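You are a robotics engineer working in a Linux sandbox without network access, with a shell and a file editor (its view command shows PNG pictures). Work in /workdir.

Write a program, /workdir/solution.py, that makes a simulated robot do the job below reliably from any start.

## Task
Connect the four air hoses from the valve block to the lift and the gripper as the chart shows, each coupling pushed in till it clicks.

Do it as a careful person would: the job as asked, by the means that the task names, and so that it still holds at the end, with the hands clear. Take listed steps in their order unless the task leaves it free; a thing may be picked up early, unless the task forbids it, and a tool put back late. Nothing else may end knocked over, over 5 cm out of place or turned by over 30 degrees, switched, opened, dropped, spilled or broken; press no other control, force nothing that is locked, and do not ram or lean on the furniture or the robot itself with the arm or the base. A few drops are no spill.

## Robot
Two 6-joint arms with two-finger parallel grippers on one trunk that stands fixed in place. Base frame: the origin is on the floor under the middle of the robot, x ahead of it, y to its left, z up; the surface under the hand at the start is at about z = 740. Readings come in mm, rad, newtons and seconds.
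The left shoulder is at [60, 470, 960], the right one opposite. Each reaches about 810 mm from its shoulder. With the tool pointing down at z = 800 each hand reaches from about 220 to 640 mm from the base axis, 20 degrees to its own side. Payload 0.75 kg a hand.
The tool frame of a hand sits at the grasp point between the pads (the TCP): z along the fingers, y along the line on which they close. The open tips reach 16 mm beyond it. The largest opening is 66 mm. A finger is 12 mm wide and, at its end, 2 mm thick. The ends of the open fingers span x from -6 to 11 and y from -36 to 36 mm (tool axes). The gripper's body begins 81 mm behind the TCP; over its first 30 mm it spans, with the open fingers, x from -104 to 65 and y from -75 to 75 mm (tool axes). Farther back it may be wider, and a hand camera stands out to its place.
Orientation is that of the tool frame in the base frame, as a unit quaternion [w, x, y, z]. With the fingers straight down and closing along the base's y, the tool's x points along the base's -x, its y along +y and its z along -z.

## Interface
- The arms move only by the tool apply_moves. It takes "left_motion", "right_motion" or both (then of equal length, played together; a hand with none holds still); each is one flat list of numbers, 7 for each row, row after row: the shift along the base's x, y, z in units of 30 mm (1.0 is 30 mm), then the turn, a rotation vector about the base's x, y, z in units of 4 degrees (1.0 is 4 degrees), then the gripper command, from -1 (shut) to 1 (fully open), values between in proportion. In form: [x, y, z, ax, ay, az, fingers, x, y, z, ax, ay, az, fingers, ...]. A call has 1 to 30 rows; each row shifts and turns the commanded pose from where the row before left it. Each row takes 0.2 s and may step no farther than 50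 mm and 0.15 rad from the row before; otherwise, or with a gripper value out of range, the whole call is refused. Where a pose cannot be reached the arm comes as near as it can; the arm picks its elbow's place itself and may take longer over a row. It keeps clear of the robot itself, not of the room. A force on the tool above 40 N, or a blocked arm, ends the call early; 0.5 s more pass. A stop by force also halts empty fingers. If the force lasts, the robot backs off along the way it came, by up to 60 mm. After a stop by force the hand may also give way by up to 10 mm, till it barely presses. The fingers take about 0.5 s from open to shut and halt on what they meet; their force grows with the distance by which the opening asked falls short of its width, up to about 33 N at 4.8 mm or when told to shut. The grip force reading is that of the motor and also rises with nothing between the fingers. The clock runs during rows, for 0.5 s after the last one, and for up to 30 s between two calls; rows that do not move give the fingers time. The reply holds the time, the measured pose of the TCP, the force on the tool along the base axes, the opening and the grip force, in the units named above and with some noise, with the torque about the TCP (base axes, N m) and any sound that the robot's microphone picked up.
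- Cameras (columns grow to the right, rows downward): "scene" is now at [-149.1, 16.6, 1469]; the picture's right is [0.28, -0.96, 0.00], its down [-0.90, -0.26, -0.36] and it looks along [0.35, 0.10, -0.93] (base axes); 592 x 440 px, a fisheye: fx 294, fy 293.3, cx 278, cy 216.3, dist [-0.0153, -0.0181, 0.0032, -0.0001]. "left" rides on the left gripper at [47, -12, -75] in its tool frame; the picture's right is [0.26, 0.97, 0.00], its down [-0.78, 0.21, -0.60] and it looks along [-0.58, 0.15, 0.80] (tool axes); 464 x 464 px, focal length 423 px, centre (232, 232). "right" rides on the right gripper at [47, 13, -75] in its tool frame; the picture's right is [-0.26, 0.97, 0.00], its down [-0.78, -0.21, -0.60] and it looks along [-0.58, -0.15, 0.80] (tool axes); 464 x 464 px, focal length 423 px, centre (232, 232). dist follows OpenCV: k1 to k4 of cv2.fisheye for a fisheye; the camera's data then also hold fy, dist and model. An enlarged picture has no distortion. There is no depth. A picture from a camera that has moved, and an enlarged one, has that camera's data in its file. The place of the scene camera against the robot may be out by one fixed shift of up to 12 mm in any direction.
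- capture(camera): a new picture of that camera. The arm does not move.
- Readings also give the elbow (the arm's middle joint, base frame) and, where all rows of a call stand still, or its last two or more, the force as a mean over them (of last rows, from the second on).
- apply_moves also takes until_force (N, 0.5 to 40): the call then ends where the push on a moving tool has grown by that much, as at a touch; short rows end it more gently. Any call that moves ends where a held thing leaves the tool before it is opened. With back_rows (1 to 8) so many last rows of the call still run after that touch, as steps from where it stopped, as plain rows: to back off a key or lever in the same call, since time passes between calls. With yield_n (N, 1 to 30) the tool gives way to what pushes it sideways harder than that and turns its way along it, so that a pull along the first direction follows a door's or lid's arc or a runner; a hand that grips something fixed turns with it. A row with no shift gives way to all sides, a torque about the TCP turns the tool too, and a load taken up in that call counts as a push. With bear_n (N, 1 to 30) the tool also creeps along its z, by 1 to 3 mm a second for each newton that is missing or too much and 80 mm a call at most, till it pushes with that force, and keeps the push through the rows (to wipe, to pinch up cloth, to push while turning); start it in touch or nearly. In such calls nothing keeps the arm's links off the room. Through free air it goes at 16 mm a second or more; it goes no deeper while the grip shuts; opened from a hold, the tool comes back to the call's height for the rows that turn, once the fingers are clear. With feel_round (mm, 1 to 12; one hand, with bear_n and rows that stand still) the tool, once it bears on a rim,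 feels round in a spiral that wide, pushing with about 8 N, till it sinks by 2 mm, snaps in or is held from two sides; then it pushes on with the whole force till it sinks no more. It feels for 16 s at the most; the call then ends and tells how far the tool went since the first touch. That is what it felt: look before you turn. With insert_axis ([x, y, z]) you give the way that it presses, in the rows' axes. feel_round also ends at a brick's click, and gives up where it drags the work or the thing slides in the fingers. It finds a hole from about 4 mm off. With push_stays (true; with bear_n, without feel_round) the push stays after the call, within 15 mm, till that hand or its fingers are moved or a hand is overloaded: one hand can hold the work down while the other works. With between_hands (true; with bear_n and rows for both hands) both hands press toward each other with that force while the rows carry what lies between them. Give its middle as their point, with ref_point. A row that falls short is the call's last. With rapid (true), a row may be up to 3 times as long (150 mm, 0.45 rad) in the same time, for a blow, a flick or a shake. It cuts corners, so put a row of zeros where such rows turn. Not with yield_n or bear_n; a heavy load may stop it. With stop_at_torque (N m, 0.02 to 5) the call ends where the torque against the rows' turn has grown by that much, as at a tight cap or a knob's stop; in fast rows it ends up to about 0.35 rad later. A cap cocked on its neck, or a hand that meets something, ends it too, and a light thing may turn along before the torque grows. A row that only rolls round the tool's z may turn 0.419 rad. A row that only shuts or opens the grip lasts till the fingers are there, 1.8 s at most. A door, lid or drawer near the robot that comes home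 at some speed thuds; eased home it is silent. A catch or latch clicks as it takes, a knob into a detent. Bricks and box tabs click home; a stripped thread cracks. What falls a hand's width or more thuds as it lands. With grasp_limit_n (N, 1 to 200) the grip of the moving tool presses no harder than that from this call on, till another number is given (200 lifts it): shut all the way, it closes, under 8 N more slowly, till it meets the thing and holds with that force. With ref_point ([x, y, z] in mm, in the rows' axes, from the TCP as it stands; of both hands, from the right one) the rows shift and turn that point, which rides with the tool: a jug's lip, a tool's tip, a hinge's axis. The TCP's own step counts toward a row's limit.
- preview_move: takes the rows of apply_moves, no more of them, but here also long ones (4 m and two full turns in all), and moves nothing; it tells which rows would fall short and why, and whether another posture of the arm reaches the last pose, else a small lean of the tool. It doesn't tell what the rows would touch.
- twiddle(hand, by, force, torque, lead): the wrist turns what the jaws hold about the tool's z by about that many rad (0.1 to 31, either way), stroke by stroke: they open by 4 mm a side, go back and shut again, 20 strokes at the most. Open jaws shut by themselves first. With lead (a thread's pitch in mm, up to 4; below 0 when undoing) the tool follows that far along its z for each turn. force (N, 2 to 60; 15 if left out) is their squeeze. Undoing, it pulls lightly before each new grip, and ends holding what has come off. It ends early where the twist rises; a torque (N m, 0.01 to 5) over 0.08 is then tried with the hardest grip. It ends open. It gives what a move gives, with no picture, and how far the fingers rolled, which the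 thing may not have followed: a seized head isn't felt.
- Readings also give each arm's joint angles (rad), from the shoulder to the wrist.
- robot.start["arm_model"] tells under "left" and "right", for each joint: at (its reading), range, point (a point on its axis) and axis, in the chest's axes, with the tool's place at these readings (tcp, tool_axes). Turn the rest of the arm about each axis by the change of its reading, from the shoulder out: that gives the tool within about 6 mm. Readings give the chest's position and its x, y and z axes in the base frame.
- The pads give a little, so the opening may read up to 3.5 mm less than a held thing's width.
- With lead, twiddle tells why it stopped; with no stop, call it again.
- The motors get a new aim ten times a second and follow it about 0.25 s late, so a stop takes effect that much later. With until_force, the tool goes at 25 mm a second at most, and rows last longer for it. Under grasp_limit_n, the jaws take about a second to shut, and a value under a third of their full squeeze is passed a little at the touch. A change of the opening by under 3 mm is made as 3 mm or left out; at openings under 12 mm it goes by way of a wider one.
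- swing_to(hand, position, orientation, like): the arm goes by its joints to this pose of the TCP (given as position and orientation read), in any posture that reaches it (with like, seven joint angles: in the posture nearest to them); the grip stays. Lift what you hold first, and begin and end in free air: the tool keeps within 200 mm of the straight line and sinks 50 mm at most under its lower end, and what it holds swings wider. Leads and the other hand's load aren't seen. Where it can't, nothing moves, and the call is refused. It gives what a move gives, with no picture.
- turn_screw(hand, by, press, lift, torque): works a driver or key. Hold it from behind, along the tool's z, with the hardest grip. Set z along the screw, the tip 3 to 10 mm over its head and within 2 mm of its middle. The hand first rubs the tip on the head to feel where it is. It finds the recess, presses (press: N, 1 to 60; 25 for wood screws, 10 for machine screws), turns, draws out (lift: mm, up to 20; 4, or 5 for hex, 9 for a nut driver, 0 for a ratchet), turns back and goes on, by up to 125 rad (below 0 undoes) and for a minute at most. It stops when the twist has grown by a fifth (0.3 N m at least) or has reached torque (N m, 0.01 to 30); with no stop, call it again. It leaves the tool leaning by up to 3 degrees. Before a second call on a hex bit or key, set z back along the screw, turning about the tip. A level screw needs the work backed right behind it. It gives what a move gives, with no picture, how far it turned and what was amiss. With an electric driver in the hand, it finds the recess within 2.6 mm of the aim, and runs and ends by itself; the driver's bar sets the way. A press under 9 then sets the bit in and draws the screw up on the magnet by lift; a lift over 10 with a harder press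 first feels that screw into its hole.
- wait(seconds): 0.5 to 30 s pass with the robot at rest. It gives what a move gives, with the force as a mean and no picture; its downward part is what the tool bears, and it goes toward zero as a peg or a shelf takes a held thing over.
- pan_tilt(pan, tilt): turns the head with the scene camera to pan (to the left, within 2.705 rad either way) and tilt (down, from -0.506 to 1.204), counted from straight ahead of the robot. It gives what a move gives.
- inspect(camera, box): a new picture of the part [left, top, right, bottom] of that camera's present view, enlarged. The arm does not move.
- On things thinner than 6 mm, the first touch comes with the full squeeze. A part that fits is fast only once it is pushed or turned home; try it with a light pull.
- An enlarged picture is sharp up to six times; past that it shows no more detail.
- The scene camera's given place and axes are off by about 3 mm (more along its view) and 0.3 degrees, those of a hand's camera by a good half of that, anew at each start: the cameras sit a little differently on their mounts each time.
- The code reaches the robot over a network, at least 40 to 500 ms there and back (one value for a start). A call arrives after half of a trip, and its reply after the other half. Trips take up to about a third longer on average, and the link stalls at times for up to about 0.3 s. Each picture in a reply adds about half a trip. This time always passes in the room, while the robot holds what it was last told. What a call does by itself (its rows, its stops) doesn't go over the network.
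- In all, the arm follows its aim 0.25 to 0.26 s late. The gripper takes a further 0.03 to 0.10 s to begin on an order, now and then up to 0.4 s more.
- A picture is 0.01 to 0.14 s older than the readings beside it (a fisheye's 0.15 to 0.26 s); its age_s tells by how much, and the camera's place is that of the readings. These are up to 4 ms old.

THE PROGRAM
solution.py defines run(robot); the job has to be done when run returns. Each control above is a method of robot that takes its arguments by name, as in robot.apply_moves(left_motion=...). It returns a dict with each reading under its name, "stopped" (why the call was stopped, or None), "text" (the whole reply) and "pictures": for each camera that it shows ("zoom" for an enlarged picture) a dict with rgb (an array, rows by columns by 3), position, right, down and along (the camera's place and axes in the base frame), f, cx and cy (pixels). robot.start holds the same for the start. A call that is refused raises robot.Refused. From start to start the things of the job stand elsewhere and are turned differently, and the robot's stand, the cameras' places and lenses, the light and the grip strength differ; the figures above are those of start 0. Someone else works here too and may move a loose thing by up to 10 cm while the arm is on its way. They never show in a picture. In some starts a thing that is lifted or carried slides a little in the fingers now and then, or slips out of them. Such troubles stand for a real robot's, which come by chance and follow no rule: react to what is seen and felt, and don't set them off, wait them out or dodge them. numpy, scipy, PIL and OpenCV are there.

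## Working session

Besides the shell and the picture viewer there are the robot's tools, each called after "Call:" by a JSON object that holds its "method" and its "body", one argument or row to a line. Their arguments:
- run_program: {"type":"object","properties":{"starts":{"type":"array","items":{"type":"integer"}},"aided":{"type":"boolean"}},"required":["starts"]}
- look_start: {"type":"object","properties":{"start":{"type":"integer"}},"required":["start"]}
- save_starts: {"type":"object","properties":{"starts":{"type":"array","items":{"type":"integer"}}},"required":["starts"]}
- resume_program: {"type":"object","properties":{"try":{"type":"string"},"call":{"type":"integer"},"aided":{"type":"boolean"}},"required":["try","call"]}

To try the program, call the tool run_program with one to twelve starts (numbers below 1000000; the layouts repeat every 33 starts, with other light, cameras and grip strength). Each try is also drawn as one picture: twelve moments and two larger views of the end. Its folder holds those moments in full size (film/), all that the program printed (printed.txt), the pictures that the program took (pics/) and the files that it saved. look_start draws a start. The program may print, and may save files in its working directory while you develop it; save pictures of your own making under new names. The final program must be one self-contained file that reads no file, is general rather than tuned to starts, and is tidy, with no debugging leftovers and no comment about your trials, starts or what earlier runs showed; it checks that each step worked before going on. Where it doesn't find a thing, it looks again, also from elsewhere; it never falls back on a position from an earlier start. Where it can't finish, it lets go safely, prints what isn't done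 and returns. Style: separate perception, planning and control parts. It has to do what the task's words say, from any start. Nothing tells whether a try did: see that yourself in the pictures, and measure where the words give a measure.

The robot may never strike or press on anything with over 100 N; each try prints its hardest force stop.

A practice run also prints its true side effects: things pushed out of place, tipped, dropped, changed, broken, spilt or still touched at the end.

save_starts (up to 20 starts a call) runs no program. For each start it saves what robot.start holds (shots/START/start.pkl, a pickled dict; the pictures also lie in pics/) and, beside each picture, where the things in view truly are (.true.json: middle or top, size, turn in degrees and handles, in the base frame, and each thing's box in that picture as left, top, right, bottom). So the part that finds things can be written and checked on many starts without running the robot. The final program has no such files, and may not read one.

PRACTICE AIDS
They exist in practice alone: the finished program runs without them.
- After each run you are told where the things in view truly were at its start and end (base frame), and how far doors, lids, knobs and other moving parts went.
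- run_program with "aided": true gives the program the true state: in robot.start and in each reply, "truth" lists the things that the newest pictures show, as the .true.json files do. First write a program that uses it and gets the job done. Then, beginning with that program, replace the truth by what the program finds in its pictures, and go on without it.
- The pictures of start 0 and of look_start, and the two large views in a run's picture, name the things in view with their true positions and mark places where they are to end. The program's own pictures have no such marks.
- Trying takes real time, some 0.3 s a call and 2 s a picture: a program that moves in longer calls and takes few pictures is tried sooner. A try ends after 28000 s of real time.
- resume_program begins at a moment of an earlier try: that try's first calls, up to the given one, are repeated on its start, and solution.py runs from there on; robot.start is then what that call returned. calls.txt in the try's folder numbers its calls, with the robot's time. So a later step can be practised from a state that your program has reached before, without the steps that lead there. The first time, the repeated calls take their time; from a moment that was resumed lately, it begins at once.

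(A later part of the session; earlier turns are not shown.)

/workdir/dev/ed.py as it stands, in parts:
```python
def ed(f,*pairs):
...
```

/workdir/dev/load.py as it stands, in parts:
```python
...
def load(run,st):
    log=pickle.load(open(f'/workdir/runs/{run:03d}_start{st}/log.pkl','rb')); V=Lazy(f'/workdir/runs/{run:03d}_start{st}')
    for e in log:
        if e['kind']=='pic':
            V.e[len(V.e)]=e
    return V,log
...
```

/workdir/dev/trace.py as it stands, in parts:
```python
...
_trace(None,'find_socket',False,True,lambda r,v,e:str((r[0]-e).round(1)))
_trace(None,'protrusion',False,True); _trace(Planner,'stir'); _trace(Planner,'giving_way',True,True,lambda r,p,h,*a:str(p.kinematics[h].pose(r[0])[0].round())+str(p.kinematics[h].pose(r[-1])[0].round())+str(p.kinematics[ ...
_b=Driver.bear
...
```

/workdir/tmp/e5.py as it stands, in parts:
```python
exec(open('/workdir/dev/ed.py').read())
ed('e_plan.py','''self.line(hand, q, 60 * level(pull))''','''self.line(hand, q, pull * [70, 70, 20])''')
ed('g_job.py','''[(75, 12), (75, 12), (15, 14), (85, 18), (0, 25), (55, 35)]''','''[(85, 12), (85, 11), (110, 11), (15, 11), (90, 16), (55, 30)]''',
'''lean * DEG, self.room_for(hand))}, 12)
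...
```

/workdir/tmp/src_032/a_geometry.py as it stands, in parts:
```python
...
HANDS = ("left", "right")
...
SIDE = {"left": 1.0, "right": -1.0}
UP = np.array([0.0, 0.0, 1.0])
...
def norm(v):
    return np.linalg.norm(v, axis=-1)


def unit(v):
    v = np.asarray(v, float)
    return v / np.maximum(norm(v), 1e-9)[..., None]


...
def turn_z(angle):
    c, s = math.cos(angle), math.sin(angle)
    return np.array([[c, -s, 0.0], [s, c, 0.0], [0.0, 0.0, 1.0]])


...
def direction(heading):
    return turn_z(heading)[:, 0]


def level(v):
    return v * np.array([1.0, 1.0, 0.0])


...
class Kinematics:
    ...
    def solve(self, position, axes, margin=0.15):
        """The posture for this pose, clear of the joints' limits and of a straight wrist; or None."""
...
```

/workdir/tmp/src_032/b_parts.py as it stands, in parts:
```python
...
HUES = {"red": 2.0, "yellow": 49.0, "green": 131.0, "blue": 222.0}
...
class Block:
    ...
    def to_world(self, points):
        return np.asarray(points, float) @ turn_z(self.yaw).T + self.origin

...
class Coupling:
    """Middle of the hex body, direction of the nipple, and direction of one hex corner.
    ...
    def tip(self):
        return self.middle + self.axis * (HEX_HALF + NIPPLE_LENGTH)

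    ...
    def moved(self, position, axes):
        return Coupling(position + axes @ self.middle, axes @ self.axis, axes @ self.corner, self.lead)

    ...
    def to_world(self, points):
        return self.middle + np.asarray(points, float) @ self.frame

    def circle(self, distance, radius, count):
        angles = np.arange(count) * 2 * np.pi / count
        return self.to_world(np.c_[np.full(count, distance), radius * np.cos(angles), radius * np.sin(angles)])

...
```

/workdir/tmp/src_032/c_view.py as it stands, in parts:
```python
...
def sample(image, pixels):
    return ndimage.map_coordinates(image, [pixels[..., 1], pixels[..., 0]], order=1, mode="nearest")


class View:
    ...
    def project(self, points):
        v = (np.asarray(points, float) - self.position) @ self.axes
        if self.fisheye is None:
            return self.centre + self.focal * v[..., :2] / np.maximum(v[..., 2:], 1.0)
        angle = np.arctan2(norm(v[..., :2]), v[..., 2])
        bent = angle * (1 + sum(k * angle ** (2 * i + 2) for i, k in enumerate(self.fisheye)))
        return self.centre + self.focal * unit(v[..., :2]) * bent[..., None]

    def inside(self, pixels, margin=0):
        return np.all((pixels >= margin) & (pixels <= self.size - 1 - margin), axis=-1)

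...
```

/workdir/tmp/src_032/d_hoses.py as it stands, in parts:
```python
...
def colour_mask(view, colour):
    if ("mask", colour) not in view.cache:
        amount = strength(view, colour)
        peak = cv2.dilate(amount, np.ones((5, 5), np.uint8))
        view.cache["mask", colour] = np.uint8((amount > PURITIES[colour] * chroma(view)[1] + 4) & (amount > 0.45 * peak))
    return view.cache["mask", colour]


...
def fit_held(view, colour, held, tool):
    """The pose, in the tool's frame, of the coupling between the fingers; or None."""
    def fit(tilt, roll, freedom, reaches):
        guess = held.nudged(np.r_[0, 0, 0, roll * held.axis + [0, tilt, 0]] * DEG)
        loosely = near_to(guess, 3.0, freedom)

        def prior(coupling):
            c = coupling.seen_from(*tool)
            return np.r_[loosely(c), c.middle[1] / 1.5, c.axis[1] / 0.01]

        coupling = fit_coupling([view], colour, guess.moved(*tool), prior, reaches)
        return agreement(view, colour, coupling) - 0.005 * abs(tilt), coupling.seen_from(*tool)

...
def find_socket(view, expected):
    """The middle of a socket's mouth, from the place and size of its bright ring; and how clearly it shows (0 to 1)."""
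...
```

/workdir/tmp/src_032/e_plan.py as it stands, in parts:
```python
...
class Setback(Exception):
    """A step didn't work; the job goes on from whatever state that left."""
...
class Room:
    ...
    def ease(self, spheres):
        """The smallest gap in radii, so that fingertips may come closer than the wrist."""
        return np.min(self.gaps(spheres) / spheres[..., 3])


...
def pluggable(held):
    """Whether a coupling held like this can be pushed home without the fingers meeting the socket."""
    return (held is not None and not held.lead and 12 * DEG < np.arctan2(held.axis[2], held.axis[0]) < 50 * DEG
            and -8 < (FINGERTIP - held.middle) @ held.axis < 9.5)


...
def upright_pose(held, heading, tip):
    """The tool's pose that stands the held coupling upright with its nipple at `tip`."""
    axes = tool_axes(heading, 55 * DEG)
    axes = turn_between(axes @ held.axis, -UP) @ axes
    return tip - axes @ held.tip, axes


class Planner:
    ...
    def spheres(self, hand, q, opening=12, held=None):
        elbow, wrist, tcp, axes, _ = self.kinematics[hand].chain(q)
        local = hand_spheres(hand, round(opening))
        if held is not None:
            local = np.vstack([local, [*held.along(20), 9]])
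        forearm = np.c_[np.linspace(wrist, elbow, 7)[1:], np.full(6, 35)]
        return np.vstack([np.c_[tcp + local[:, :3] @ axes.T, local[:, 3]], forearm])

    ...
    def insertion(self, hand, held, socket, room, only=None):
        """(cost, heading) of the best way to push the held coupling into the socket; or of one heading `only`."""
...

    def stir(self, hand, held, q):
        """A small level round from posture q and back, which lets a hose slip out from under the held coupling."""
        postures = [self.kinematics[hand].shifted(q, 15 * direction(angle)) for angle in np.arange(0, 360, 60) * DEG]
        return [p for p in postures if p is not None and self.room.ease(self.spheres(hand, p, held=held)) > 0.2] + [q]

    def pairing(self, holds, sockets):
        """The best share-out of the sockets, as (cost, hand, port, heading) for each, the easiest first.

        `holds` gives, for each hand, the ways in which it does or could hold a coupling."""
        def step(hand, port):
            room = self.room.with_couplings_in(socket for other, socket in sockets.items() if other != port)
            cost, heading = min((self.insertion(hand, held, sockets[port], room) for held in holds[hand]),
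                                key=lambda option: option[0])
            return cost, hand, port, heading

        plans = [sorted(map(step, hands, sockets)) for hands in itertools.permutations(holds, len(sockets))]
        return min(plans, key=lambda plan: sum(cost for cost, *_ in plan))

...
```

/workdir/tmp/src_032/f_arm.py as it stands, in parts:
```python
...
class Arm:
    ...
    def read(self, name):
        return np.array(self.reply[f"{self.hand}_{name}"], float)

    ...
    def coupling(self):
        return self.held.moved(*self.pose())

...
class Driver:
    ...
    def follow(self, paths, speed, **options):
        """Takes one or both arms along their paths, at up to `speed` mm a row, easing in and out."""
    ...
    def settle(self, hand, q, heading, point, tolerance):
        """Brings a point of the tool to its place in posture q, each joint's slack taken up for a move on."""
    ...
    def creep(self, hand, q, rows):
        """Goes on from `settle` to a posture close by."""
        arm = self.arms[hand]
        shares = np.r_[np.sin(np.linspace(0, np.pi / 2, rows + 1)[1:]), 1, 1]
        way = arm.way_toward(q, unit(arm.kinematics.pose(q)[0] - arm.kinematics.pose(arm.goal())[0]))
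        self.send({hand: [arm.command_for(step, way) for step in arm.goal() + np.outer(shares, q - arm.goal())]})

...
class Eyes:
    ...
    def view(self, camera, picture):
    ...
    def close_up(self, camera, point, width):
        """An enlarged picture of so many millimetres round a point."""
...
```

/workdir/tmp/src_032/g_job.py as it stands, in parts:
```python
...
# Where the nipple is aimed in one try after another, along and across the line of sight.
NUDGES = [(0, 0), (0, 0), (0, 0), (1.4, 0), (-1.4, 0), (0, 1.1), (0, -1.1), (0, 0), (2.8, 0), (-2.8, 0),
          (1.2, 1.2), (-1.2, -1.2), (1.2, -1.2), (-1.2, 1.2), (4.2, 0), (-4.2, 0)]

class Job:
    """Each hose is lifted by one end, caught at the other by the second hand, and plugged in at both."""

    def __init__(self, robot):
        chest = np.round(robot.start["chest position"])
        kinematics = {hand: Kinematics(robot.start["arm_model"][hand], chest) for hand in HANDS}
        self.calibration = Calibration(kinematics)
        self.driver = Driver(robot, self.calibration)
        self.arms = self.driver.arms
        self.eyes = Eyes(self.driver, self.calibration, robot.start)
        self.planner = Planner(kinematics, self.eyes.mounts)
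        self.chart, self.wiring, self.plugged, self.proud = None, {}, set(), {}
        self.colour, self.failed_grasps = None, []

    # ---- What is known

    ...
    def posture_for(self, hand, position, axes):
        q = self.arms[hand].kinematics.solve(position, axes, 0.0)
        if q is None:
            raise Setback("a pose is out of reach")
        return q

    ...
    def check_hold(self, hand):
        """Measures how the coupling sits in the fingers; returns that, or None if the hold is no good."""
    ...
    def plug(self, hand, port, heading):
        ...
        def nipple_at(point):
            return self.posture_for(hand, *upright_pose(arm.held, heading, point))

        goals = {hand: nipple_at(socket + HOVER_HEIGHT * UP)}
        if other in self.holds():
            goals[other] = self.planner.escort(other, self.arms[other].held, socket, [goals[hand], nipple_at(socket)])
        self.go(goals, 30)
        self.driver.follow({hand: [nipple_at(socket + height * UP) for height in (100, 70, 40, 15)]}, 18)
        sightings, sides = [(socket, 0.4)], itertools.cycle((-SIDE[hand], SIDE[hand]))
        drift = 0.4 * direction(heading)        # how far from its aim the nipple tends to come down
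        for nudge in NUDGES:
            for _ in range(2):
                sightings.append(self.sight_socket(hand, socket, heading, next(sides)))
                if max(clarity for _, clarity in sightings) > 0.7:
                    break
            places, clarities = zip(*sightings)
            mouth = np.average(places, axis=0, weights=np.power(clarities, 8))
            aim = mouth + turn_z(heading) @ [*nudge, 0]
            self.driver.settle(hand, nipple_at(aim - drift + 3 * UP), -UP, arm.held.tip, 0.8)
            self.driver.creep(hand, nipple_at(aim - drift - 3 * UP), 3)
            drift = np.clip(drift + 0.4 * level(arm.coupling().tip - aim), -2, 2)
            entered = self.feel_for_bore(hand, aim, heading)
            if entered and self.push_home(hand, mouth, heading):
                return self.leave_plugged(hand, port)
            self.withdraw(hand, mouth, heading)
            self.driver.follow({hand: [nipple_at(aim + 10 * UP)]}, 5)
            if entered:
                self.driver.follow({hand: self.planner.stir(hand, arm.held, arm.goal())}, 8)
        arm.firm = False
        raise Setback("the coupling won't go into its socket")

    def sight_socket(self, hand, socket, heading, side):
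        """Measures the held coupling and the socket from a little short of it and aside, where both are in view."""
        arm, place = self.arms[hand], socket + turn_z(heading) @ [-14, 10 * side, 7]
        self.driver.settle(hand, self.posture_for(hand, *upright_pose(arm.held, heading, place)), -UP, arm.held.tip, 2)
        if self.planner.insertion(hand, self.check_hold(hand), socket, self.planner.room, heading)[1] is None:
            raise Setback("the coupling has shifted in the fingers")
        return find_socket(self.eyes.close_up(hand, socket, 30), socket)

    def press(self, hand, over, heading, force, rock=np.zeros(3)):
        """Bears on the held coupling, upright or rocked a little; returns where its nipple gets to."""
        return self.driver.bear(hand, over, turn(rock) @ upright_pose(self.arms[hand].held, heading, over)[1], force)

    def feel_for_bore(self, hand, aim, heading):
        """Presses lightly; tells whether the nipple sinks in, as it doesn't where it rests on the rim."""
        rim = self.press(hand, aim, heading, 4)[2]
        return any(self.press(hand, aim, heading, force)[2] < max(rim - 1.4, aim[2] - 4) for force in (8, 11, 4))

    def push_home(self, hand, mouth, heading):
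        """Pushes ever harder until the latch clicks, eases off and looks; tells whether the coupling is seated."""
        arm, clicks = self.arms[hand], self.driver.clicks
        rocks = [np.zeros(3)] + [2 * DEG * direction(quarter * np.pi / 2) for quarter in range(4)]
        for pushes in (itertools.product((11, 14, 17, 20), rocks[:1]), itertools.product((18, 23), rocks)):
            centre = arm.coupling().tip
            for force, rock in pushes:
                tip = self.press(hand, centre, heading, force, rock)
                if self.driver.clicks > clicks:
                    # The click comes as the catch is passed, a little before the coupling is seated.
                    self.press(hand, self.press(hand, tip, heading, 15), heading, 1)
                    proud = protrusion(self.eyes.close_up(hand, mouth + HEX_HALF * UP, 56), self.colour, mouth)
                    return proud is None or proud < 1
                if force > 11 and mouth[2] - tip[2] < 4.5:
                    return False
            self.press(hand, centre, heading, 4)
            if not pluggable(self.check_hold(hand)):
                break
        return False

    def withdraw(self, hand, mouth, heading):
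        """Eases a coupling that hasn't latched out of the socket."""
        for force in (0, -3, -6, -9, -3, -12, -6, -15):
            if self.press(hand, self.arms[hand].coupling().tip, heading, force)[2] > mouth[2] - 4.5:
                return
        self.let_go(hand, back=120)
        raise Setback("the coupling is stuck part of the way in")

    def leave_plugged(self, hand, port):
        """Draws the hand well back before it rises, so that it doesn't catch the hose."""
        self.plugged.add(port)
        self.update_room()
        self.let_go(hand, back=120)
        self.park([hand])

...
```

View /workdir/tmp/a.png

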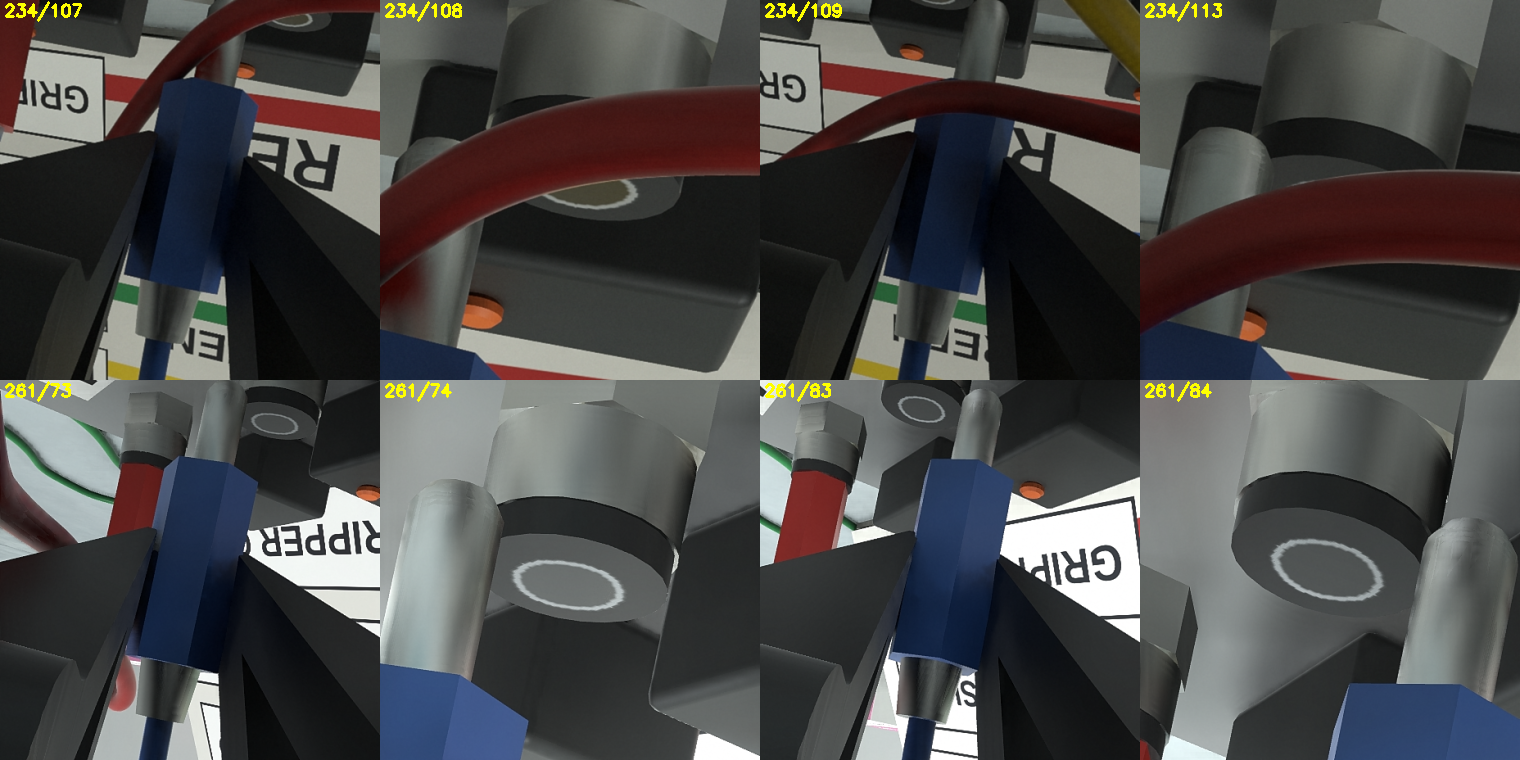

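```bash
cd /workdir; cat > tmp/b2.py <<'E'
import re,sys,glob,numpy as np
arr=lambda s:np.array(s.split(),float)
rows=[];seat={}
for f in sorted(sum((glob.glob(f'/workdir/runs/{a}*/trace.txt') for a in ('027','032')),[])):
    st=f.split('/')[-2][9:]; n=0
    NUD=[(0, 0), (0, 0), (0, 0), (1.4, 0), (-1.4, 0), (0, 1.1), (0, -1.1), (0, 0), (2.8, 0), (-2.8, 0),(1.2, 1.2), (-1.2, -1.2), (1.2, -1.2), (-1.2, 1.2), (4.2, 0), (-4.2, 0)]
    for l in open(f):
        l=re.sub(" +"," ",l)
        if m:=re.search(r'connect (\w+)',l): col=m[1]
        if m:=re.search(r' plug (\w+) \((\w+) (\d)\) (\S+)',l): n+=1; hand=m[1]; h=float(m[4]); k=-1; R=np.array([[np.cos(h),np.sin(h)],[-np.sin(h),np.cos(h)]])
        if 'feel_begin' in l: k+=1; D=[]
        if m:=re.search(r'bear (\S+) d\[(.*?)\]',l): D.append(arr(m[2]))
        if 'feel_for_bore' in l: rows.append((st,hand,n,R@D[0][:2]+NUD[k],l.split()[-1]=='True',R@D[0][:2])); ne=len(D)
        if 'push_home' in l and 'True' in l:
            seat.setdefault((st,hand),{})[n]=(R@D[-1][:2]+NUD[k],R@D[ne][:2]+NUD[k],col)
for j in (0,1):
    res=[]
    for key,v in seat.items():
        a=np.array([x[j] for x in v.values()]); res+=list((a-a.mean(0))*np.sqrt(len(a)/max(len(a)-1,1)))
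    print(j,'within',np.std(res,0),'all',np.std([x[j] for v in seat.values() for x in v.values()],0),[np.mean([x[j] for k,v in seat.items() if k[1]==h for x in v.values()],0).round(2) for h in('left','right')])
print({c:np.mean([x[1] for v in seat.values() for x in v.values() if x[2]==c],0).round(2) for c in('red','blue','green','yellow')})
print('landing scatter',np.mean([r[5] for r in rows],0),np.std([r[5] for r in rows],0))
import cv2
im=np.full((500,1000,3),255,np.uint8)
for st,hand,n,d,ok,_ in rows:
    o=[x[1] for m,x in seat[st,hand].items() if m!=n]
    for x0,p in ((250,d),(750,d-np.mean(o,0))):
        cv2.circle(im,(int(x0+p[0]*50),int(250-p[1]*50)),3,(0,160,0) if ok else (0,0,255),-1)
for x0 in (250,750):
    for r in (1,2,3): cv2.circle(im,(x0,250),50*r,(0,0,0),1)
cv2.imwrite('/workdir/tmp/a.png',im)
E
python3 tmp/b2.py; grep -n "^def \|^class " src/d_hoses.py src/c_view.py | cut -c1-130; awk '/^def outline_points|^def edge/,0' src/d_hoses.py | head -5; sed -n '/^def colour_mask/,/^def find_couplings/p' src/d_hoses.py | head -130
```

```text
0 within [0.8898725  0.43463167] all [1.2819618  0.84087596] [array([1.55, 0.27]), array([ 0.06, -0.34])]
1 within [0.77268595 0.40213184] all [1.11560872 0.79146193] [array([1.12, 0.2 ]), array([-0.16, -0.31])]
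{'red': array([ 0.31, -0.12]), 'blue': array([ 0.39, -0.14]), 'green': array([0.6, 0.1]), 'yellow': array([ 0.5, -0.1])}
landing scatter [0.35225844 0.05628671] [0.82907182 1.26356874]
src/d_hoses.py:10:def chroma(view):
src/d_hoses.py:24:def strength(view, colour):
src/d_hoses.py:33:def colour_mask(view, colour):
src/d_hoses.py:41:def outline(view, coupling, spacing=1.5):
src/d_hoses.py:69:def find_outline(view, colour, coupling, reach):
src/d_hoses.py:87:def fit_coupling(views, colour, coupling, prior=None, reaches=(4, 2.5, 1.5, 0.8)):
src/d_hoses.py:109:def near_to(expected, shift, tilt):
src/d_hoses.py:114:def support(view, colour, coupling, reach=0.8):
src/d_hoses.py:119:def agreement(view, colour, coupling):
src/d_hoses.py:126:def coverage(view, colour, points):
src/d_hoses.py:131:def thick_patches(view, colour, scale):
src/d_hoses.py:141:def thin_strands(view, colour, scale):
src/d_hoses.py:150:def best_axis(views, colour, middle):
src/d_hoses.py:166:def hose_behind(views, colour, coupling):
src/d_hoses.py:174:def find_couplings(views, colour, near):
src/d_hoses.py:198:def clearly_seen(views, colour, coupling):
src/d_hoses.py:202:def off_hose(view, colour, points):
src/d_hoses.py:213:def trace_hose(views, colour, coupling, bench):
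src/d_hoses.py:240:def hose_pieces(course):
src/d_hoses.py:247:def search_spots(views, colour, bench, chart):
src/d_hoses.py:271:def clutter(views, points):
src/d_hoses.py:276:def fit_held(view, colour, held, tool):
src/d_hoses.py:296:def protrusion(view, colour, mouth):
src/d_hoses.py:307:def find_socket(view, expected):
src/d_hoses.py:332:def find_chart(view, bench):
src/d_hoses.py:362:def last_word(view, corners, words):
src/d_hoses.py:380:def read_chart(view, chart, colours, blocks, block_views):
src/c_view.py:7:def sample(image, pixels):
src/c_view.py:11:class View:
src/c_view.py:63:def sharpen_quad(image, quad):
src/c_view.py:87:def bright_quads(view):
src/c_view.py:108:def find_blocks(view):
src/c_view.py:130:def match_labels(view, blocks, slack):
src/c_view.py:155:class Calibration:
def colour_mask(view, colour):
    if ("mask", colour) not in view.cache:
        amount = strength(view, colour)
        peak = cv2.dilate(amount, np.ones((5, 5), np.uint8))
        view.cache["mask", colour] = np.uint8((amount > PURITIES[colour] * chroma(view)[1] + 4) & (amount > 0.45 * peak))
    return view.cache["mask", colour]


def outline(view, coupling, spacing=1.5):
    """Points, in the coupling's own frame, at which its colour ends in the picture; and the outward normals."""
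    pixels = view.project(coupling.to_world(HEX_VERTICES))
    ring = cv2.convexHull(np.float32(pixels), returnPoints=False).ravel()
    points, normals = [], []
    for i, j in zip(ring, np.roll(ring, -1)):
        side = pixels[j] - pixels[i]
        apart = spacing / 2 if i // 6 == j // 6 else spacing
        count = min(int(norm(side) / max(apart * view.scale(coupling.middle), 2)), 30)
        normal = unit([side[1], -side[0]])
        for t in (np.arange(count) + 0.5) / max(count, 1):
            points.append(HEX_VERTICES[i] * (1 - t) + HEX_VERTICES[j] * t)
            normals.append(normal * np.sign(normal @ (pixels[i] - pixels.mean(axis=0))))
    points, normals = np.reshape(points, (-1, 3)), np.reshape(normals, (-1, 2))
    eye = coupling.frame @ (view.position - coupling.middle)
    if abs(eye[0]) < HEX_HALF:
        return points, normals
    # An end face shows. The metal on it hides part of its far edge; there the colour ends at the metal's foot.
    end, radius = (HEX_HALF, NIPPLE_RADIUS) if eye[0] > 0 else (-HEX_HALF, FERRULE_RADIUS)
    toward = unit(eye * [0, 1, 1])
    sideways = np.cross([1, 0, 0], toward)
    shown = (np.abs(points[:, 0] - end) > 0.01) | (np.abs(points @ sideways) > radius + 0.3)
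    angles = np.linspace(-0.9, 0.9, np.sum(~shown))[:, None]
    foot = [end, 0, 0] + radius * (np.cos(angles) * toward + np.sin(angles) * sideways)
    outward = unit(view.project(coupling.along(end)) - pixels.mean(axis=0))
    return np.vstack([points[shown], foot]), np.vstack([normals[shown], np.tile(outward, (len(foot), 1))])


def find_outline(view, colour, coupling, reach):
    """Where the colour ends near each outline point: (points, normals, pixels) of those found."""
    points, normals = outline(view, coupling)
    pixels = view.project(coupling.to_world(points))
    span = max(reach * view.scale(coupling.middle), 1.5) + 2.5
    steps = np.arange(-span, span, 0.5)
    across = pixels[:, None] + steps[:, None] * normals[:, None]
    profile = sample(strength(view, colour), across)
    purity = np.minimum(profile / (sample(chroma(view)[1], across) + 10), 0.4)
    merit = (purity[:, :-8] - 1.5 * purity[:, 8:]) * (1 - 0.4 * np.abs(steps[4:-4]) / span)
    rows, best = np.arange(len(pixels)), merit.argmax(axis=1)
    drop = np.maximum(-np.gradient(profile, axis=1), 0) * (np.abs(np.arange(len(steps)) - best[:, None] - 4) <= 6)
    weight = np.maximum(drop - 0.3 * drop.max(axis=1, keepdims=True), 0) + 1e-9
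    edges = pixels + (weight @ steps / weight.sum(axis=1))[:, None] * normals
    good = (merit[rows, best] > 0.1) & view.inside(edges, 3)
    return points[good], normals[good], edges[good]


def fit_coupling(views, colour, coupling, prior=None, reaches=(4, 2.5, 1.5, 0.8)):
    """Fits the hex body to its outline in the views; `prior` gives further residuals of a pose."""
    prior = prior or near_to(coupling, 10.0, 0.5)
    for reach in reaches:
        found = [(view, *find_outline(view, colour, coupling, reach)) for view in views]

        def misses(candidate):
            return np.concatenate([np.sum((view.project(candidate.to_world(points)) - edges) * normals, axis=1)
                                   for view, points, normals, edges in found])

        soft = np.concatenate([np.full(len(edges), max(0.25 * reach * view.scale(coupling.middle), 0.5))
                               for view, _, _, edges in found])
        for _ in range(5):
            weights = 0.8 / np.sqrt(1 + (misses(coupling) / soft) ** 2)
            trials = [coupling] + [coupling.nudged(step) for step in np.eye(6) * 1e-3]
            r = np.array([np.r_[misses(trial) * weights, prior(trial)] for trial in trials])
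            slope = (r[1:] - r[0]) / 1e-3
            damping = np.diag([0.01] * 3 + [10.0] * 3)
            coupling = coupling.nudged(-np.linalg.solve(slope @ slope.T + damping, slope @ r[0]))
    return coupling


def near_to(expected, shift, tilt):
    """A prior for `fit_coupling`: within about `shift` mm and `tilt` rad of this pose."""
    return lambda c: np.r_[(c.middle - expected.middle) / shift, (c.axis - expected.axis) / tilt]


def support(view, colour, coupling, reach=0.8):
    """The share of the coupling's outline that the picture bears out."""
    return len(find_outline(view, colour, coupling, reach)[0]) / max(len(outline(view, coupling)[0]), 1)


def agreement(view, colour, coupling):
    """Like `support`, but each outline point counts only as far as it is right to a pixel."""
    points, normals, edges = find_outline(view, colour, coupling, 0.3)
    misses = np.sum((view.project(coupling.to_world(points)) - edges) * normals, axis=1)
    return np.sum(1 / (1 + misses ** 2)) / max(len(outline(view, coupling)[0]), 1)


def coverage(view, colour, points):
    pixels = view.project(points)
    return sample(np.float32(colour_mask(view, colour)), pixels) * view.inside(pixels)


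def thick_patches(view, colour, scale):
    """Middles of the patches of a colour that are about as big as a coupling, the likeliest first."""
    mask = cv2.morphologyEx(colour_mask(view, colour), cv2.MORPH_CLOSE, np.ones((3, 3), np.uint8))
    depth = cv2.distanceTransform(mask, cv2.DIST_L2, 5) / scale
    count, labels, stats, middles = cv2.connectedComponentsWithStats(np.uint8(depth > 3.6))
    areas = stats[:, cv2.CC_STAT_AREA] / scale ** 2
    fitting = [i for i in range(1, count) if 6 < areas[i] < 520 and depth[labels == i].max() < 11]
    return [middles[i] for i in sorted(fitting, key=lambda i: abs(np.log(areas[i] / 150)))]


def thin_strands(view, colour, scale):
    """Pixels of each long, thin patch of a colour, the longest first."""
    mask = colour_mask(view, colour)
    depth = cv2.distanceTransform(mask, cv2.DIST_L2, 5) / scale
    count, labels, stats, _ = cv2.connectedComponentsWithStats(mask)
    fitting = [i for i in range(1, count) if stats[i, 2:4].max() > 25 * scale and np.mean(depth[labels == i]) < 2.2]
    return sorted((np.argwhere(labels == i)[:, ::-1] for i in fitting), key=len, reverse=True)


def best_axis(views, colour, middle):
    """The direction in which a hex body, with a hose behind it and none in front, best fills the masks."""
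    height = np.linspace(-1, 1, 400)
    angle = np.arange(400) * np.pi * (3 - np.sqrt(5))
    axes = np.c_[np.sqrt(1 - height[:, None] ** 2) * np.c_[np.cos(angle), np.sin(angle)], height]
    probes = np.array([(s, w, 1) for s in (-12, -8, 8, 12) for w in (-4.5, 0, 4.5)]
                      + [(s, w, -1) for s in (-12, -6, 0, 6, 12) for w in (-9, 9)]
                      + [(s, 0, -0.5 * np.sign(s)) for s in (-30, -27, -24, 24, 27, 30)])
    score = 0
    for view in views:
        sideways = unit(np.cross(axes, middle - view.position))
        points = middle + probes[:, :1] * axes[:, None] + probes[:, 1:2] * sideways[:, None]
        score = score + coverage(view, colour, points) @ probes[:, 2]
```

View /workdir/tmp/a.png

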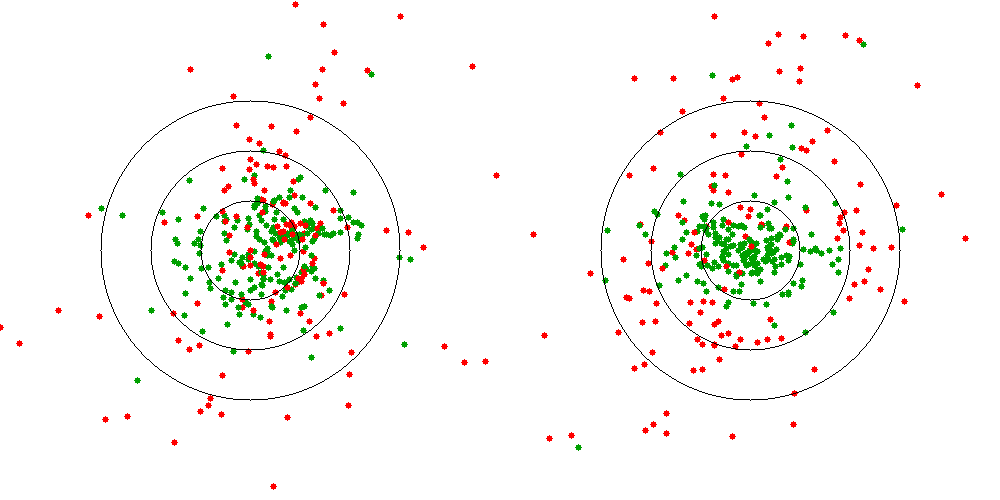

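```bash
cd /workdir; cat dev/resume.py; cat mk.sh; cat dev/ed.py; sed -n 1,38p src/d_hoses.py; ls shots | tr '\n' ' '; ls tmp/*.py | head -30; for s in 245 239 234 250; do grep " plug .*valve [12]" runs/032_start$s/trace.txt | head -3; done; sed -n 156,160p runs/032_start245/calls.txt | cut -c1-100
```

```text
def _job(robot,run,st,colour,plugged,call):
    WIRING=dict(yellow=[('valve',0),('lift',1)],green=[('valve',1),('lift',0)],blue=[('valve',2),('gripper',1)],red=[('valve',3),('gripper',0)])
    now=robot.start; robot.start=pickle.load(open(f'/workdir/shots/{st}/start.pkl','rb')); job=Job(robot); robot.start=now
    d=f'/workdir/runs/{run:03d}_start{st}'; kinds,x=pickle.load(open(d+'/cal.pkl','rb')); log=pickle.load(open(d+'/log.pkl','rb'))
    job.calibration.blocks={k:Block(k,[0,0,0],0) for k in kinds}; job.calibration.unpack(x)
    job.wiring=WIRING; job.colour=colour; job.plugged=set(p for c in plugged for p in (WIRING[c] if isinstance(c,str) else [c]))
    job.driver.call('wait',seconds=0.5); job.eyes.whole['scene']=job.eyes.picture('scene')
    e=[e for e in log if e['kind']=='pic' and e['n']<=call][-1]
    import glob
    files=sorted(glob.glob(d+'/pics/*.png'),key=lambda f:int(f.split('/')[-1].split('_')[0])); pics=[e for e in log if e['kind']=='pic']
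    for i,p in enumerate(pics):
        if p['tag']=='pick_up':
            v=View('scene',dict(p['pic'],rgb=np.ascontiguousarray(cv2.imread(files[i-len(pics)])[...,::-1]))); v.position,v.axes=p['pose']; job.chart=find_chart(v,job.calibration.bench)[0]; break
    for h,a in job.arms.items():
        a.anchor(); g=float(a.read('finger_gap')); a.opening=0 if g<15 else round(g)
        if h in e['held'] and g<15: a.held=Coupling(*e['held'][h]); a.firm=True
    cmd={}
    for e in log:
        if e['n']>call: break
        if e['kind']=='swing_to': cmd[e['kw']['hand']]=(np.array(e['kw']['position']),Rotation.from_quat(np.roll(e['kw']['orientation'],-1)).as_matrix())
        if e['kind']=='apply_moves':
            for h in HANDS:
                for r in np.reshape(e['kw'].get(h+'_motion',[]),(-1,7)): cmd[h]=(cmd[h][0]+30*r[:3],turn(r[3:6]*4*DEG)@cmd[h][1])
    for h,a in job.arms.items(): a.commanded_pose=cmd[h]; a.command=a.kinematics.solve(*cmd[h],-9)
    job.update_room(); return job
#!/bin/bash
cd /workdir; if [ "$1" = final ]; then cat src/*.py > solution.py; else cat src/*.py dev/rec.py dev/trace.py $@ > solution.py; fi; python3 -m pyflakes solution.py 2>/dev/null | head; python3 -c "import ast;ast.parse(open('solution.py').read())"
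def ed(f,*pairs):
    f='/workdir/src/'+f; s=open(f).read()
    for a,b in zip(pairs[::2],pairs[1::2]):
        if isinstance(a,tuple):
            i=s.index(a[0]); j=s.index(a[1],i); s=s[:i]+b+s[j:]
        else:
            assert s.count(a)==1,(s.count(a),a); s=s.replace(a,b)
    open(f,'w').write(s)


# ======================================================================================
# Perception: colours and couplings
# ======================================================================================

TRACE_STEP = 5.0


def chroma(view):
    """White-balanced colour of each pixel as a complex number (its angle is the hue), and brightness."""
    if "chroma" not in view.cache:
        rgb = cv2.GaussianBlur(view.rgb.astype(np.float32), (0, 0), 0.6)
        top = rgb.max(axis=2)
        grey = rgb[(np.ptp(rgb, axis=2) < 0.27 * top) & (top > 70) & (top < 250)]
        if len(grey) > 2000:
            cast = np.median(grey / grey.mean(axis=1, keepdims=True), axis=0)
            rgb = rgb / cast.astype(np.float32)
        red, green, blue = np.moveaxis(rgb, 2, 0)
        view.cache["chroma"] = red - (green + blue) / 2 + 0.866j * (green - blue), rgb.max(axis=2)
    return view.cache["chroma"]


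def strength(view, colour):
    """How much of a hose's colour each pixel has."""
    if colour not in view.cache:
        turned = chroma(view)[0] * np.exp(-1j * HUES[colour] * DEG)
        width = HUE_WIDTHS[colour] * DEG
        view.cache[colour] = np.float32(np.abs(turned) * np.clip(3 - 2 * np.abs(np.angle(turned)) / width, 0, 1))
    return view.cache[colour]


def colour_mask(view, colour):
    if ("mask", colour) not in view.cache:
        amount = strength(view, colour)
        peak = cv2.dilate(amount, np.ones((5, 5), np.uint8))
        view.cache["mask", colour] = np.uint8((amount > PURITIES[colour] * chroma(view)[1] + 4) & (amount > 0.45 * peak))
    return view.cache["mask", colour]
0 1 10 11 12 13 14 15 16 17 18 19 2 20 21 212 22 228 23 24 25 26 27 28 29 3 30 31 32 4 5 6 7 8 9 tmp/b2.py
tmp/dim.py
tmp/e1.py
tmp/e2.py
tmp/e3.py
tmp/e4.py
tmp/e5.py
tmp/exp1.py
tmp/exp15.py
tmp/exp18.py
tmp/fr.py
tmp/hull.py
tmp/k1.py
tmp/m1.py
tmp/m2.py
tmp/m3.py
tmp/m4.py
tmp/m5.py
tmp/m6.py
tmp/m7.py
tmp/m8.py
tmp/r1.py
tmp/sag.py
tmp/t.py
tmp/t1.py
tmp/t2.py
tmp/t3.py
tmp/t4.py
tmp/t5.py
tmp/t6.py
 157  385.1 p55 plug  left (valve 2) -0.68
 484 1008.0 p105 plug  left (valve 2) -0.68
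 876 1865.8 p180 plug  right (valve 1) 0.23
 162  379.5 p55 plug  left (valve 2) -0.68
 405  841.9 p90 plug  left (valve 2) -0.68
 651 1407.8 p150 plug  right (valve 1) 0.15
 179  418.7 p60 plug  right (valve 1) 0.44
 367  837.9 p107 plug  left (valve 2) -0.24
 379  861.2 p112 plug  left (valve 2) -0.24
 171  420.2 p59 plug  left (valve 2) -0.55
 352  852.2 p106 plug  right (valve 1) 0.29
156 385.5 s inspect
157 386.3 s inspect
158 392.0 s apply_moves
159 395.7 s apply_moves
160 398.1 s apply_moves
```

```bash
cd /workdir; cat > tmp/e6.py <<'E'
exec(open('/workdir/dev/ed.py').read())
ed('d_hoses.py',
'''def outline(view, coupling, spacing=1.5):''','''def other_colours(view, colour):
    """How far each pixel lies inside a patch of another hose's colour, from 0 to 1."""
    if ("others", colour) not in view.cache:
        masks = [colour_mask(view, other) for other in HUES if other != colour]
        view.cache["others", colour] = cv2.blur(np.float32(np.max(masks, axis=0)), (5, 5))
    return view.cache["others", colour]


def outline(view, coupling, spacing=1.5):''',
'''    """Where the colour ends near each outline point: (points, normals, pixels) of those found."""''',
'''    """Where the colour ends near each outline point, unless at another hose: (points, normals, pixels) of those found."""''',
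'''    good = (merit[rows, best] > 0.1) & view.inside(edges, 3)
''','''    hidden = sample(other_colours(view, colour), edges + 6 * normals) > 0.7
    good = (merit[rows, best] > 0.1) & view.inside(edges, 3) & ~hidden
''')
E
python3 tmp/e6.py; cat > tmp/h1.py <<'E'
exec(open('/workdir/dev/load.py').read())
import re
from multiprocessing import Pool
arr=lambda s:np.array(s.split(),float)
def one(a):
    run,st=a; V,log=load(run,st); out=[]
    for l in open(V.d+'/trace.txt'):
        if m:=re.search(r' p(\d+) +check_hold +(\w+) -> C.*tip\[(.*?)\]',l):
            v=V[int(m[1])-1]; h=m[2]; held=Coupling(*v.e['held'][h])
            new=fit_held(v,v.e['colour'],held,v.e['tool'][h]); old=arr(m[3]); V.c.clear()
            out.append((st,int(m[1])-1,held.tip,old,None if new is None else new.tip))
    return out
with Pool(6) as p: R=sum(p.map(one,[(32,s) for s in (234,239,245,250,252,263)]),[])
print(len(R),np.median([norm(r[3]-r[4]) for r in R if r[4] is not None]))
for st,i,before,old,new in R:
    if new is None or norm(new-old)>0.6: print(st,i,before.round(1),old,None if new is None else new.round(1))
E
nproc; time python3 tmp/h1.py
```

```text
2
253 0.056867235842226735
234 60 [25.4  0.6 27.8] [22.3 -0.2 32.3] [24.8  0.6 28.7]
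234 109 [25.5  1.7 29.4] [16.6  4.9 42.1] [26.2  1.5 28.4]
234 114 [25.4  1.7 29.4] [17.9  4.4 40.4] [26.4  1.5 28.1]
234 119 [25.5  1.8 29.3] [18.4  4.2 39.7] [26.5  1.4 27.8]
234 124 [25.4  1.7 29.4] [17.8  4.4 40.4] [25.5  1.7 29.3]
234 129 [25.3  1.8 29.4] [16.9  4.7 41.6] [22.1  3.1 34.3]
234 134 [25.4  1.7 29.4] [17.7  4.4 40.6] [26.8  1.3 27.5]
234 139 [25.4  1.6 29.5] [17.3  4.7 41. ] [26.2  1.4 28.3]
234 144 [25.4  1.8 29.4] [19.4  3.8 38.2] [26.2  1.4 28.3]
234 152 [25.2  0.7 28. ] [25.   0.5 28.4] [25.5  0.7 28. ]
239 61 [25.4  0.  28.8] [22.8  0.2 32.2] [23.2  0.1 31.7]
239 74 [21.4  0.4 28.4] [20.3  0.3 25.6] [18.6  0.5 28.2]
239 154 [23.9 -0.  27.4] [23.6  0.1 27.8] [24.1 -0.  27.3]
245 63 [26.3 -0.8 24.5] [24.7 -0.6 26.5] [26.2 -0.9 24.4]
245 109 [27.4 -0.4 26.5] [26.7 -0.6 26.8] [27.  -0.3 26.3]
245 111 [26.7 -0.6 26.8] [26.8 -0.7 26.6] [27.3 -0.8 26. ]
245 115 [27.1 -0.7 26.1] [26.5 -0.7 26.6] [27.  -0.8 26. ]
245 123 [26.4 -0.6 26.2] [28.  -0.8 25.1] [28.5 -0.5 24.3]
250 55 [24.3 -2.1 27.6] [24.1 -2.1 27.9] [24.5 -1.9 27.4]
250 61 [26.1 -0.4 28.2] [18.5  2.4 39. ] [24.8  0.1 30.1]
real	0m50.878s
user	1m38.505s
sys	0m1.368s
```

Call:
{"method": "save_starts", "body": {
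  "starts": [245,239,234]
}}

```text
shots/245: start.pkl, pics/000_scene.true.json, pics/000_right.true.json, pics/000_left.true.json
shots/239: start.pkl, pics/000_scene.true.json, pics/000_right.true.json, pics/000_left.true.json
shots/234: start.pkl, pics/000_scene.true.json, pics/000_right.true.json, pics/000_left.true.json
```

```bash
cd /workdir; cat > tmp/e7.py <<'E'
exec(open('/workdir/dev/ed.py').read())
ed('d_hoses.py',
'''    def fit(tilt, roll, freedom, reaches):
''','''    expected = held.moved(*tool)
    # With a hose across the coupling, the picture doesn't tell how far away it is.
    covered = hose_across(view, colour, expected.to_world(outline(view, expected)[0]))
    firmness = 10 * covered * unit(expected.middle - view.position)

    def fit(tilt, roll, freedom, reaches):
''',
'''c.middle[1] / 1.5, c.axis[1] / 0.01]''','''c.middle[1] / 1.5, c.axis[1] / 0.01, firmness @ (coupling.middle - expected.middle)]''',
'''def thick_patches(''','''def hose_across(view, colour, points):
    """Whether a hose of another colour shows at some of these points."""
    return np.mean(sample(other_colours(view, colour), view.project(points)) > 0.9) > 0.08


def thick_patches(''')
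ed('e_plan.py',
('''    def stir(''','''    def pairing('''),'''    def sweep(self, hand, held, heading, points):
        """Postures that take the nipple of the held coupling through these points, passing higher where there is no room."""
        def lowest_over(point):
            postures = (self.kinematics[hand].solve(*upright_pose(held, heading, point + rise * UP), 0.03) for rise in range(0, 30, 3))
            return next((q for q in postures if q is not None and self.room.ease(self.spheres(hand, q, held=held)) > 0.2), None)

        stops = np.vstack([np.linspace(a, b, int(norm(b - a) / 8) + 2)[1:] for a, b in zip(points, points[1:])])
        path = list(itertools.takewhile(lambda q: q is not None, map(lowest_over, stops)))
        return path if len(path) == len(stops) else path + path[::-1]

''')
ed('g_job.py',
('''NUDGES = ''','''

class Job'''),'''NUDGES = [(0, 0), (0, 0), (1.5, 0), (-1.5, 0), (0, 1.2), (0, -1.2), (0, 0), (2.8, 0), (-2.8, 0),
          (1.3, 1.3), (-1.3, -1.3), (1.3, -1.3), (-1.3, 1.3), (4.2, 0), (-4.2, 0)]
# Ways on which the nipple brushes another hose off a socket: toward the robot, and away from it.
SWEEPS = [[(0, 0, 10), (0, 0, 45), (32, 0, 45), (32, 0, 8), (-14, 0, 5), (-28, 0, -8), (-55, 0, -12), (-55, 0, 45), (0, 0, 45), (0, 0, 15)],
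          [(0, 0, 10), (0, 0, 45), (-35, 0, 45), (-35, 0, -8), (-18, 0, -8), (-14, 0, 5), (55, 0, 8), (55, 0, 45), (0, 0, 45), (0, 0, 15)]]
''',
'''        self.colour, self.failed_grasps = None, []
''','''        self.colour, self.failed_grasps = None, []
        self.sighting_errors = {hand: [] for hand in HANDS}     # where bores were felt, from where they had been seen
''',
('''        sightings, sides = [(socket, 0.4)]''','''    def press(self'''),'''        sightings, sides = [(socket, 0.4)], itertools.cycle((-SIDE[hand], SIDE[hand]))
        nudges, sweeps, errors = iter(NUDGES), itertools.cycle(SWEEPS), self.sighting_errors[hand]
        drift = 0.4 * direction(heading)        # how far from its aim the nipple tends to come down
        for attempt in range(len(NUDGES)):
            for _ in range(2):
                view = self.sight_socket(hand, socket, heading, next(sides))
                sightings.append(find_socket(view, socket))
                places, clarities = zip(*sightings)
                if max(clarities) > 0.7:
                    break
            mouth = np.average(places, axis=0, weights=np.power(clarities, 8))
            aim = mouth + turn_z(heading) @ (sum(errors) / (len(errors) + 0.5) + np.r_[next(nudges), 0])
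            self.driver.settle(hand, nipple_at(aim - drift + 3 * UP), -UP, arm.held.tip, 0.8)
            self.driver.creep(hand, nipple_at(aim - drift - 3 * UP), 3)
            drift = np.clip(drift + 0.4 * level(arm.coupling().tip - aim), -2, 2)
            entered = self.feel_for_bore(hand, aim, heading)
            if entered:
                bore = self.press(hand, arm.coupling().tip, heading, 11) - mouth
                if bore[2] < -4.5 and norm(level(bore)) < 5:
                    errors.append(turn_z(-heading) @ level(bore))
                    nudges = iter(NUDGES)
                if self.push_home(hand, mouth, heading):
                    return self.leave_plugged(hand, port)
            self.withdraw(hand, mouth, heading)
            self.driver.follow({hand: [nipple_at(aim + 10 * UP)]}, 5)
            if entered or attempt % 3 == 2 and hose_across(view, self.colour, mouth + np.outer(range(-2, 8), UP)):
                self.driver.follow({hand: self.planner.sweep(hand, arm.held, heading, mouth + np.array(next(sweeps)))}, 10)
        arm.firm = False
        raise Setback("the coupling won't go into its socket")

    def sight_socket(self, hand, socket, heading, side):
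        """Measures the held coupling and views the socket from a little short of it and aside, where both can be seen."""
        arm, place = self.arms[hand], socket + turn_z(heading) @ [-14, 10 * side, 7]
        self.driver.settle(hand, self.posture_for(hand, *upright_pose(arm.held, heading, place)), -UP, arm.held.tip, 2)
        if self.planner.insertion(hand, self.check_hold(hand), socket, self.planner.room, heading)[1] is None:
            raise Setback("the coupling has shifted in the fingers")
        return self.eyes.close_up(hand, socket, 30)

''',
'''itertools.product((11, 14, 17, 20), rocks[:1])''','''itertools.product((14, 17, 20), rocks[:1])''',
'''                if force > 11 and mouth[2] - tip[2] < 4.5:''','''                if mouth[2] - tip[2] < 4.5:''',
'''            if not pluggable(self.check_hold(hand)):
                break
''','''            gap = mouth + 1.5 * UP + np.outer(range(-6, 7), direction(heading + np.pi / 2))
            if hose_across(self.eyes.close_up(hand, mouth, 30), self.colour, gap) or not pluggable(self.check_hold(hand)):
                break
''')
E
python3 tmp/e7.py; sed -i "s/_trace(Planner,'stir')/_trace(Planner,'sweep',False,True,lambda r,*a:len(r)); _trace(None,'hose_across',False,True)/" dev/trace.py; python3 tmp/h1.py; cat tmp/r1.py | head -30; cat dev/rec.py
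```

```text
253 0.056867235838492326
234 60 [25.4  0.6 27.8] [22.3 -0.2 32.3] [25.5  0.8 27.8]
234 109 [25.5  1.7 29.4] [16.6  4.9 42.1] [25.6  1.7 29.2]
234 114 [25.4  1.7 29.4] [17.9  4.4 40.4] [25.7  1.8 29.2]
234 119 [25.5  1.8 29.3] [18.4  4.2 39.7] [25.6  1.8 29.2]
234 124 [25.4  1.7 29.4] [17.8  4.4 40.4] [25.5  1.6 29.3]
234 129 [25.3  1.8 29.4] [16.9  4.7 41.6] [25.6  1.8 29.2]
234 134 [25.4  1.7 29.4] [17.7  4.4 40.6] [25.5  1.7 29.3]
234 139 [25.4  1.6 29.5] [17.3  4.7 41. ] [25.4  1.7 29.4]
234 144 [25.4  1.8 29.4] [19.4  3.8 38.2] [25.6  1.8 29.1]
234 152 [25.2  0.7 28. ] [25.   0.5 28.4] [25.5  0.7 28. ]
239 61 [25.4  0.  28.8] [22.8  0.2 32.2] [25.2 -0.2 28.8]
239 62 [22.8  0.2 32.2] [21.4  0.4 29.7] [20.9  0.6 30.3]
239 73 [23.6 -0.  26.4] [21.4  0.4 28.4] [23.5  0.  25.8]
239 154 [23.9 -0.  27.4] [23.6  0.1 27.8] [24.1 -0.  27.3]
245 63 [26.3 -0.8 24.5] [24.7 -0.6 26.5] [26.3 -0.9 24.3]
245 109 [27.4 -0.4 26.5] [26.7 -0.6 26.8] [27.  -0.3 26.3]
245 111 [26.7 -0.6 26.8] [26.8 -0.7 26.6] [27.3 -0.8 26. ]
245 115 [27.1 -0.7 26.1] [26.5 -0.7 26.6] [27.  -0.8 26. ]
245 123 [26.4 -0.6 26.2] [28.  -0.8 25.1] [28.5 -0.5 24.3]
250 55 [24.3 -2.1 27.6] [24.1 -2.1 27.9] [24.5 -1.9 27.4]
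250 61 [26.1 -0.4 28.2] [18.5  2.4 39. ] [26.2 -0.4 28.1]
def _run(robot):
    job=_job(robot,27,228,'green',['red','blue','yellow'],412)
    for a in job.arms.values(): a.adrift=False
    f=job.driver.follow
    def g(*a,**k):
        try: return f(*a,**k)
        finally: job.eyes.close_up('scene',np.array([440,-10,860]),300); job.eyes.picture('left')
    job.driver.follow=g
    try: job.leave_plugged('right',('valve',1))
    except Setback as s: print(s)
"""Development only: records the calls of a try."""
import pickle, time, numpy as np
np.set_printoptions(precision=2, suppress=True, linewidth=200)
class Enough(BaseException): pass
class Rec:
    def __init__(s,robot,limit=1200,wall=1800):
        s.r=robot; s.start=robot.start; s.Refused=robot.Refused; s.log=[]; s.last=robot.start; s.tag=''; s.n=0; s.npic=0
        s.limit=robot.start['time_s']+limit; s.t0=time.time(); s.wall=wall
    def __getattr__(s,name):
        def call(**kw):
            if s.last['time_s']>s.limit or time.time()-s.t0>s.wall or s.n>1600: raise Enough()
            r=getattr(s.r,name)(**kw); s.n+=1
            if name in('capture','inspect'):
                c=kw['camera']; s.npic+=1; p=r['pictures'][c if name=='capture' else 'zoom']
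                s.log.append(dict(kind='pic',n=s.n,c=c,tag=s.tag,box=kw.get('box'),pic={k:v for k,v in p.items() if k!='rgb'},truth=r.get('truth'),r={k:v for k,v in s.last.items() if k not in('pictures','truth','text')}))
            else:
                if 'time_s' in r: s.last=r
                s.log.append(dict(kind=name,n=s.n,kw=kw,tag=s.tag,r={k:v for k,v in r.items() if k not in('pictures',)}))
                extra=[l for l in r['text'].split('\n') if not l.startswith(('time_s','left_','right_','chest','head','stops so far','left joints','right joints'))]
                if extra: s.say('   !',*extra)
            return r
        return call
    def save(s): pickle.dump(s.log,open('log.pkl','wb'))
```

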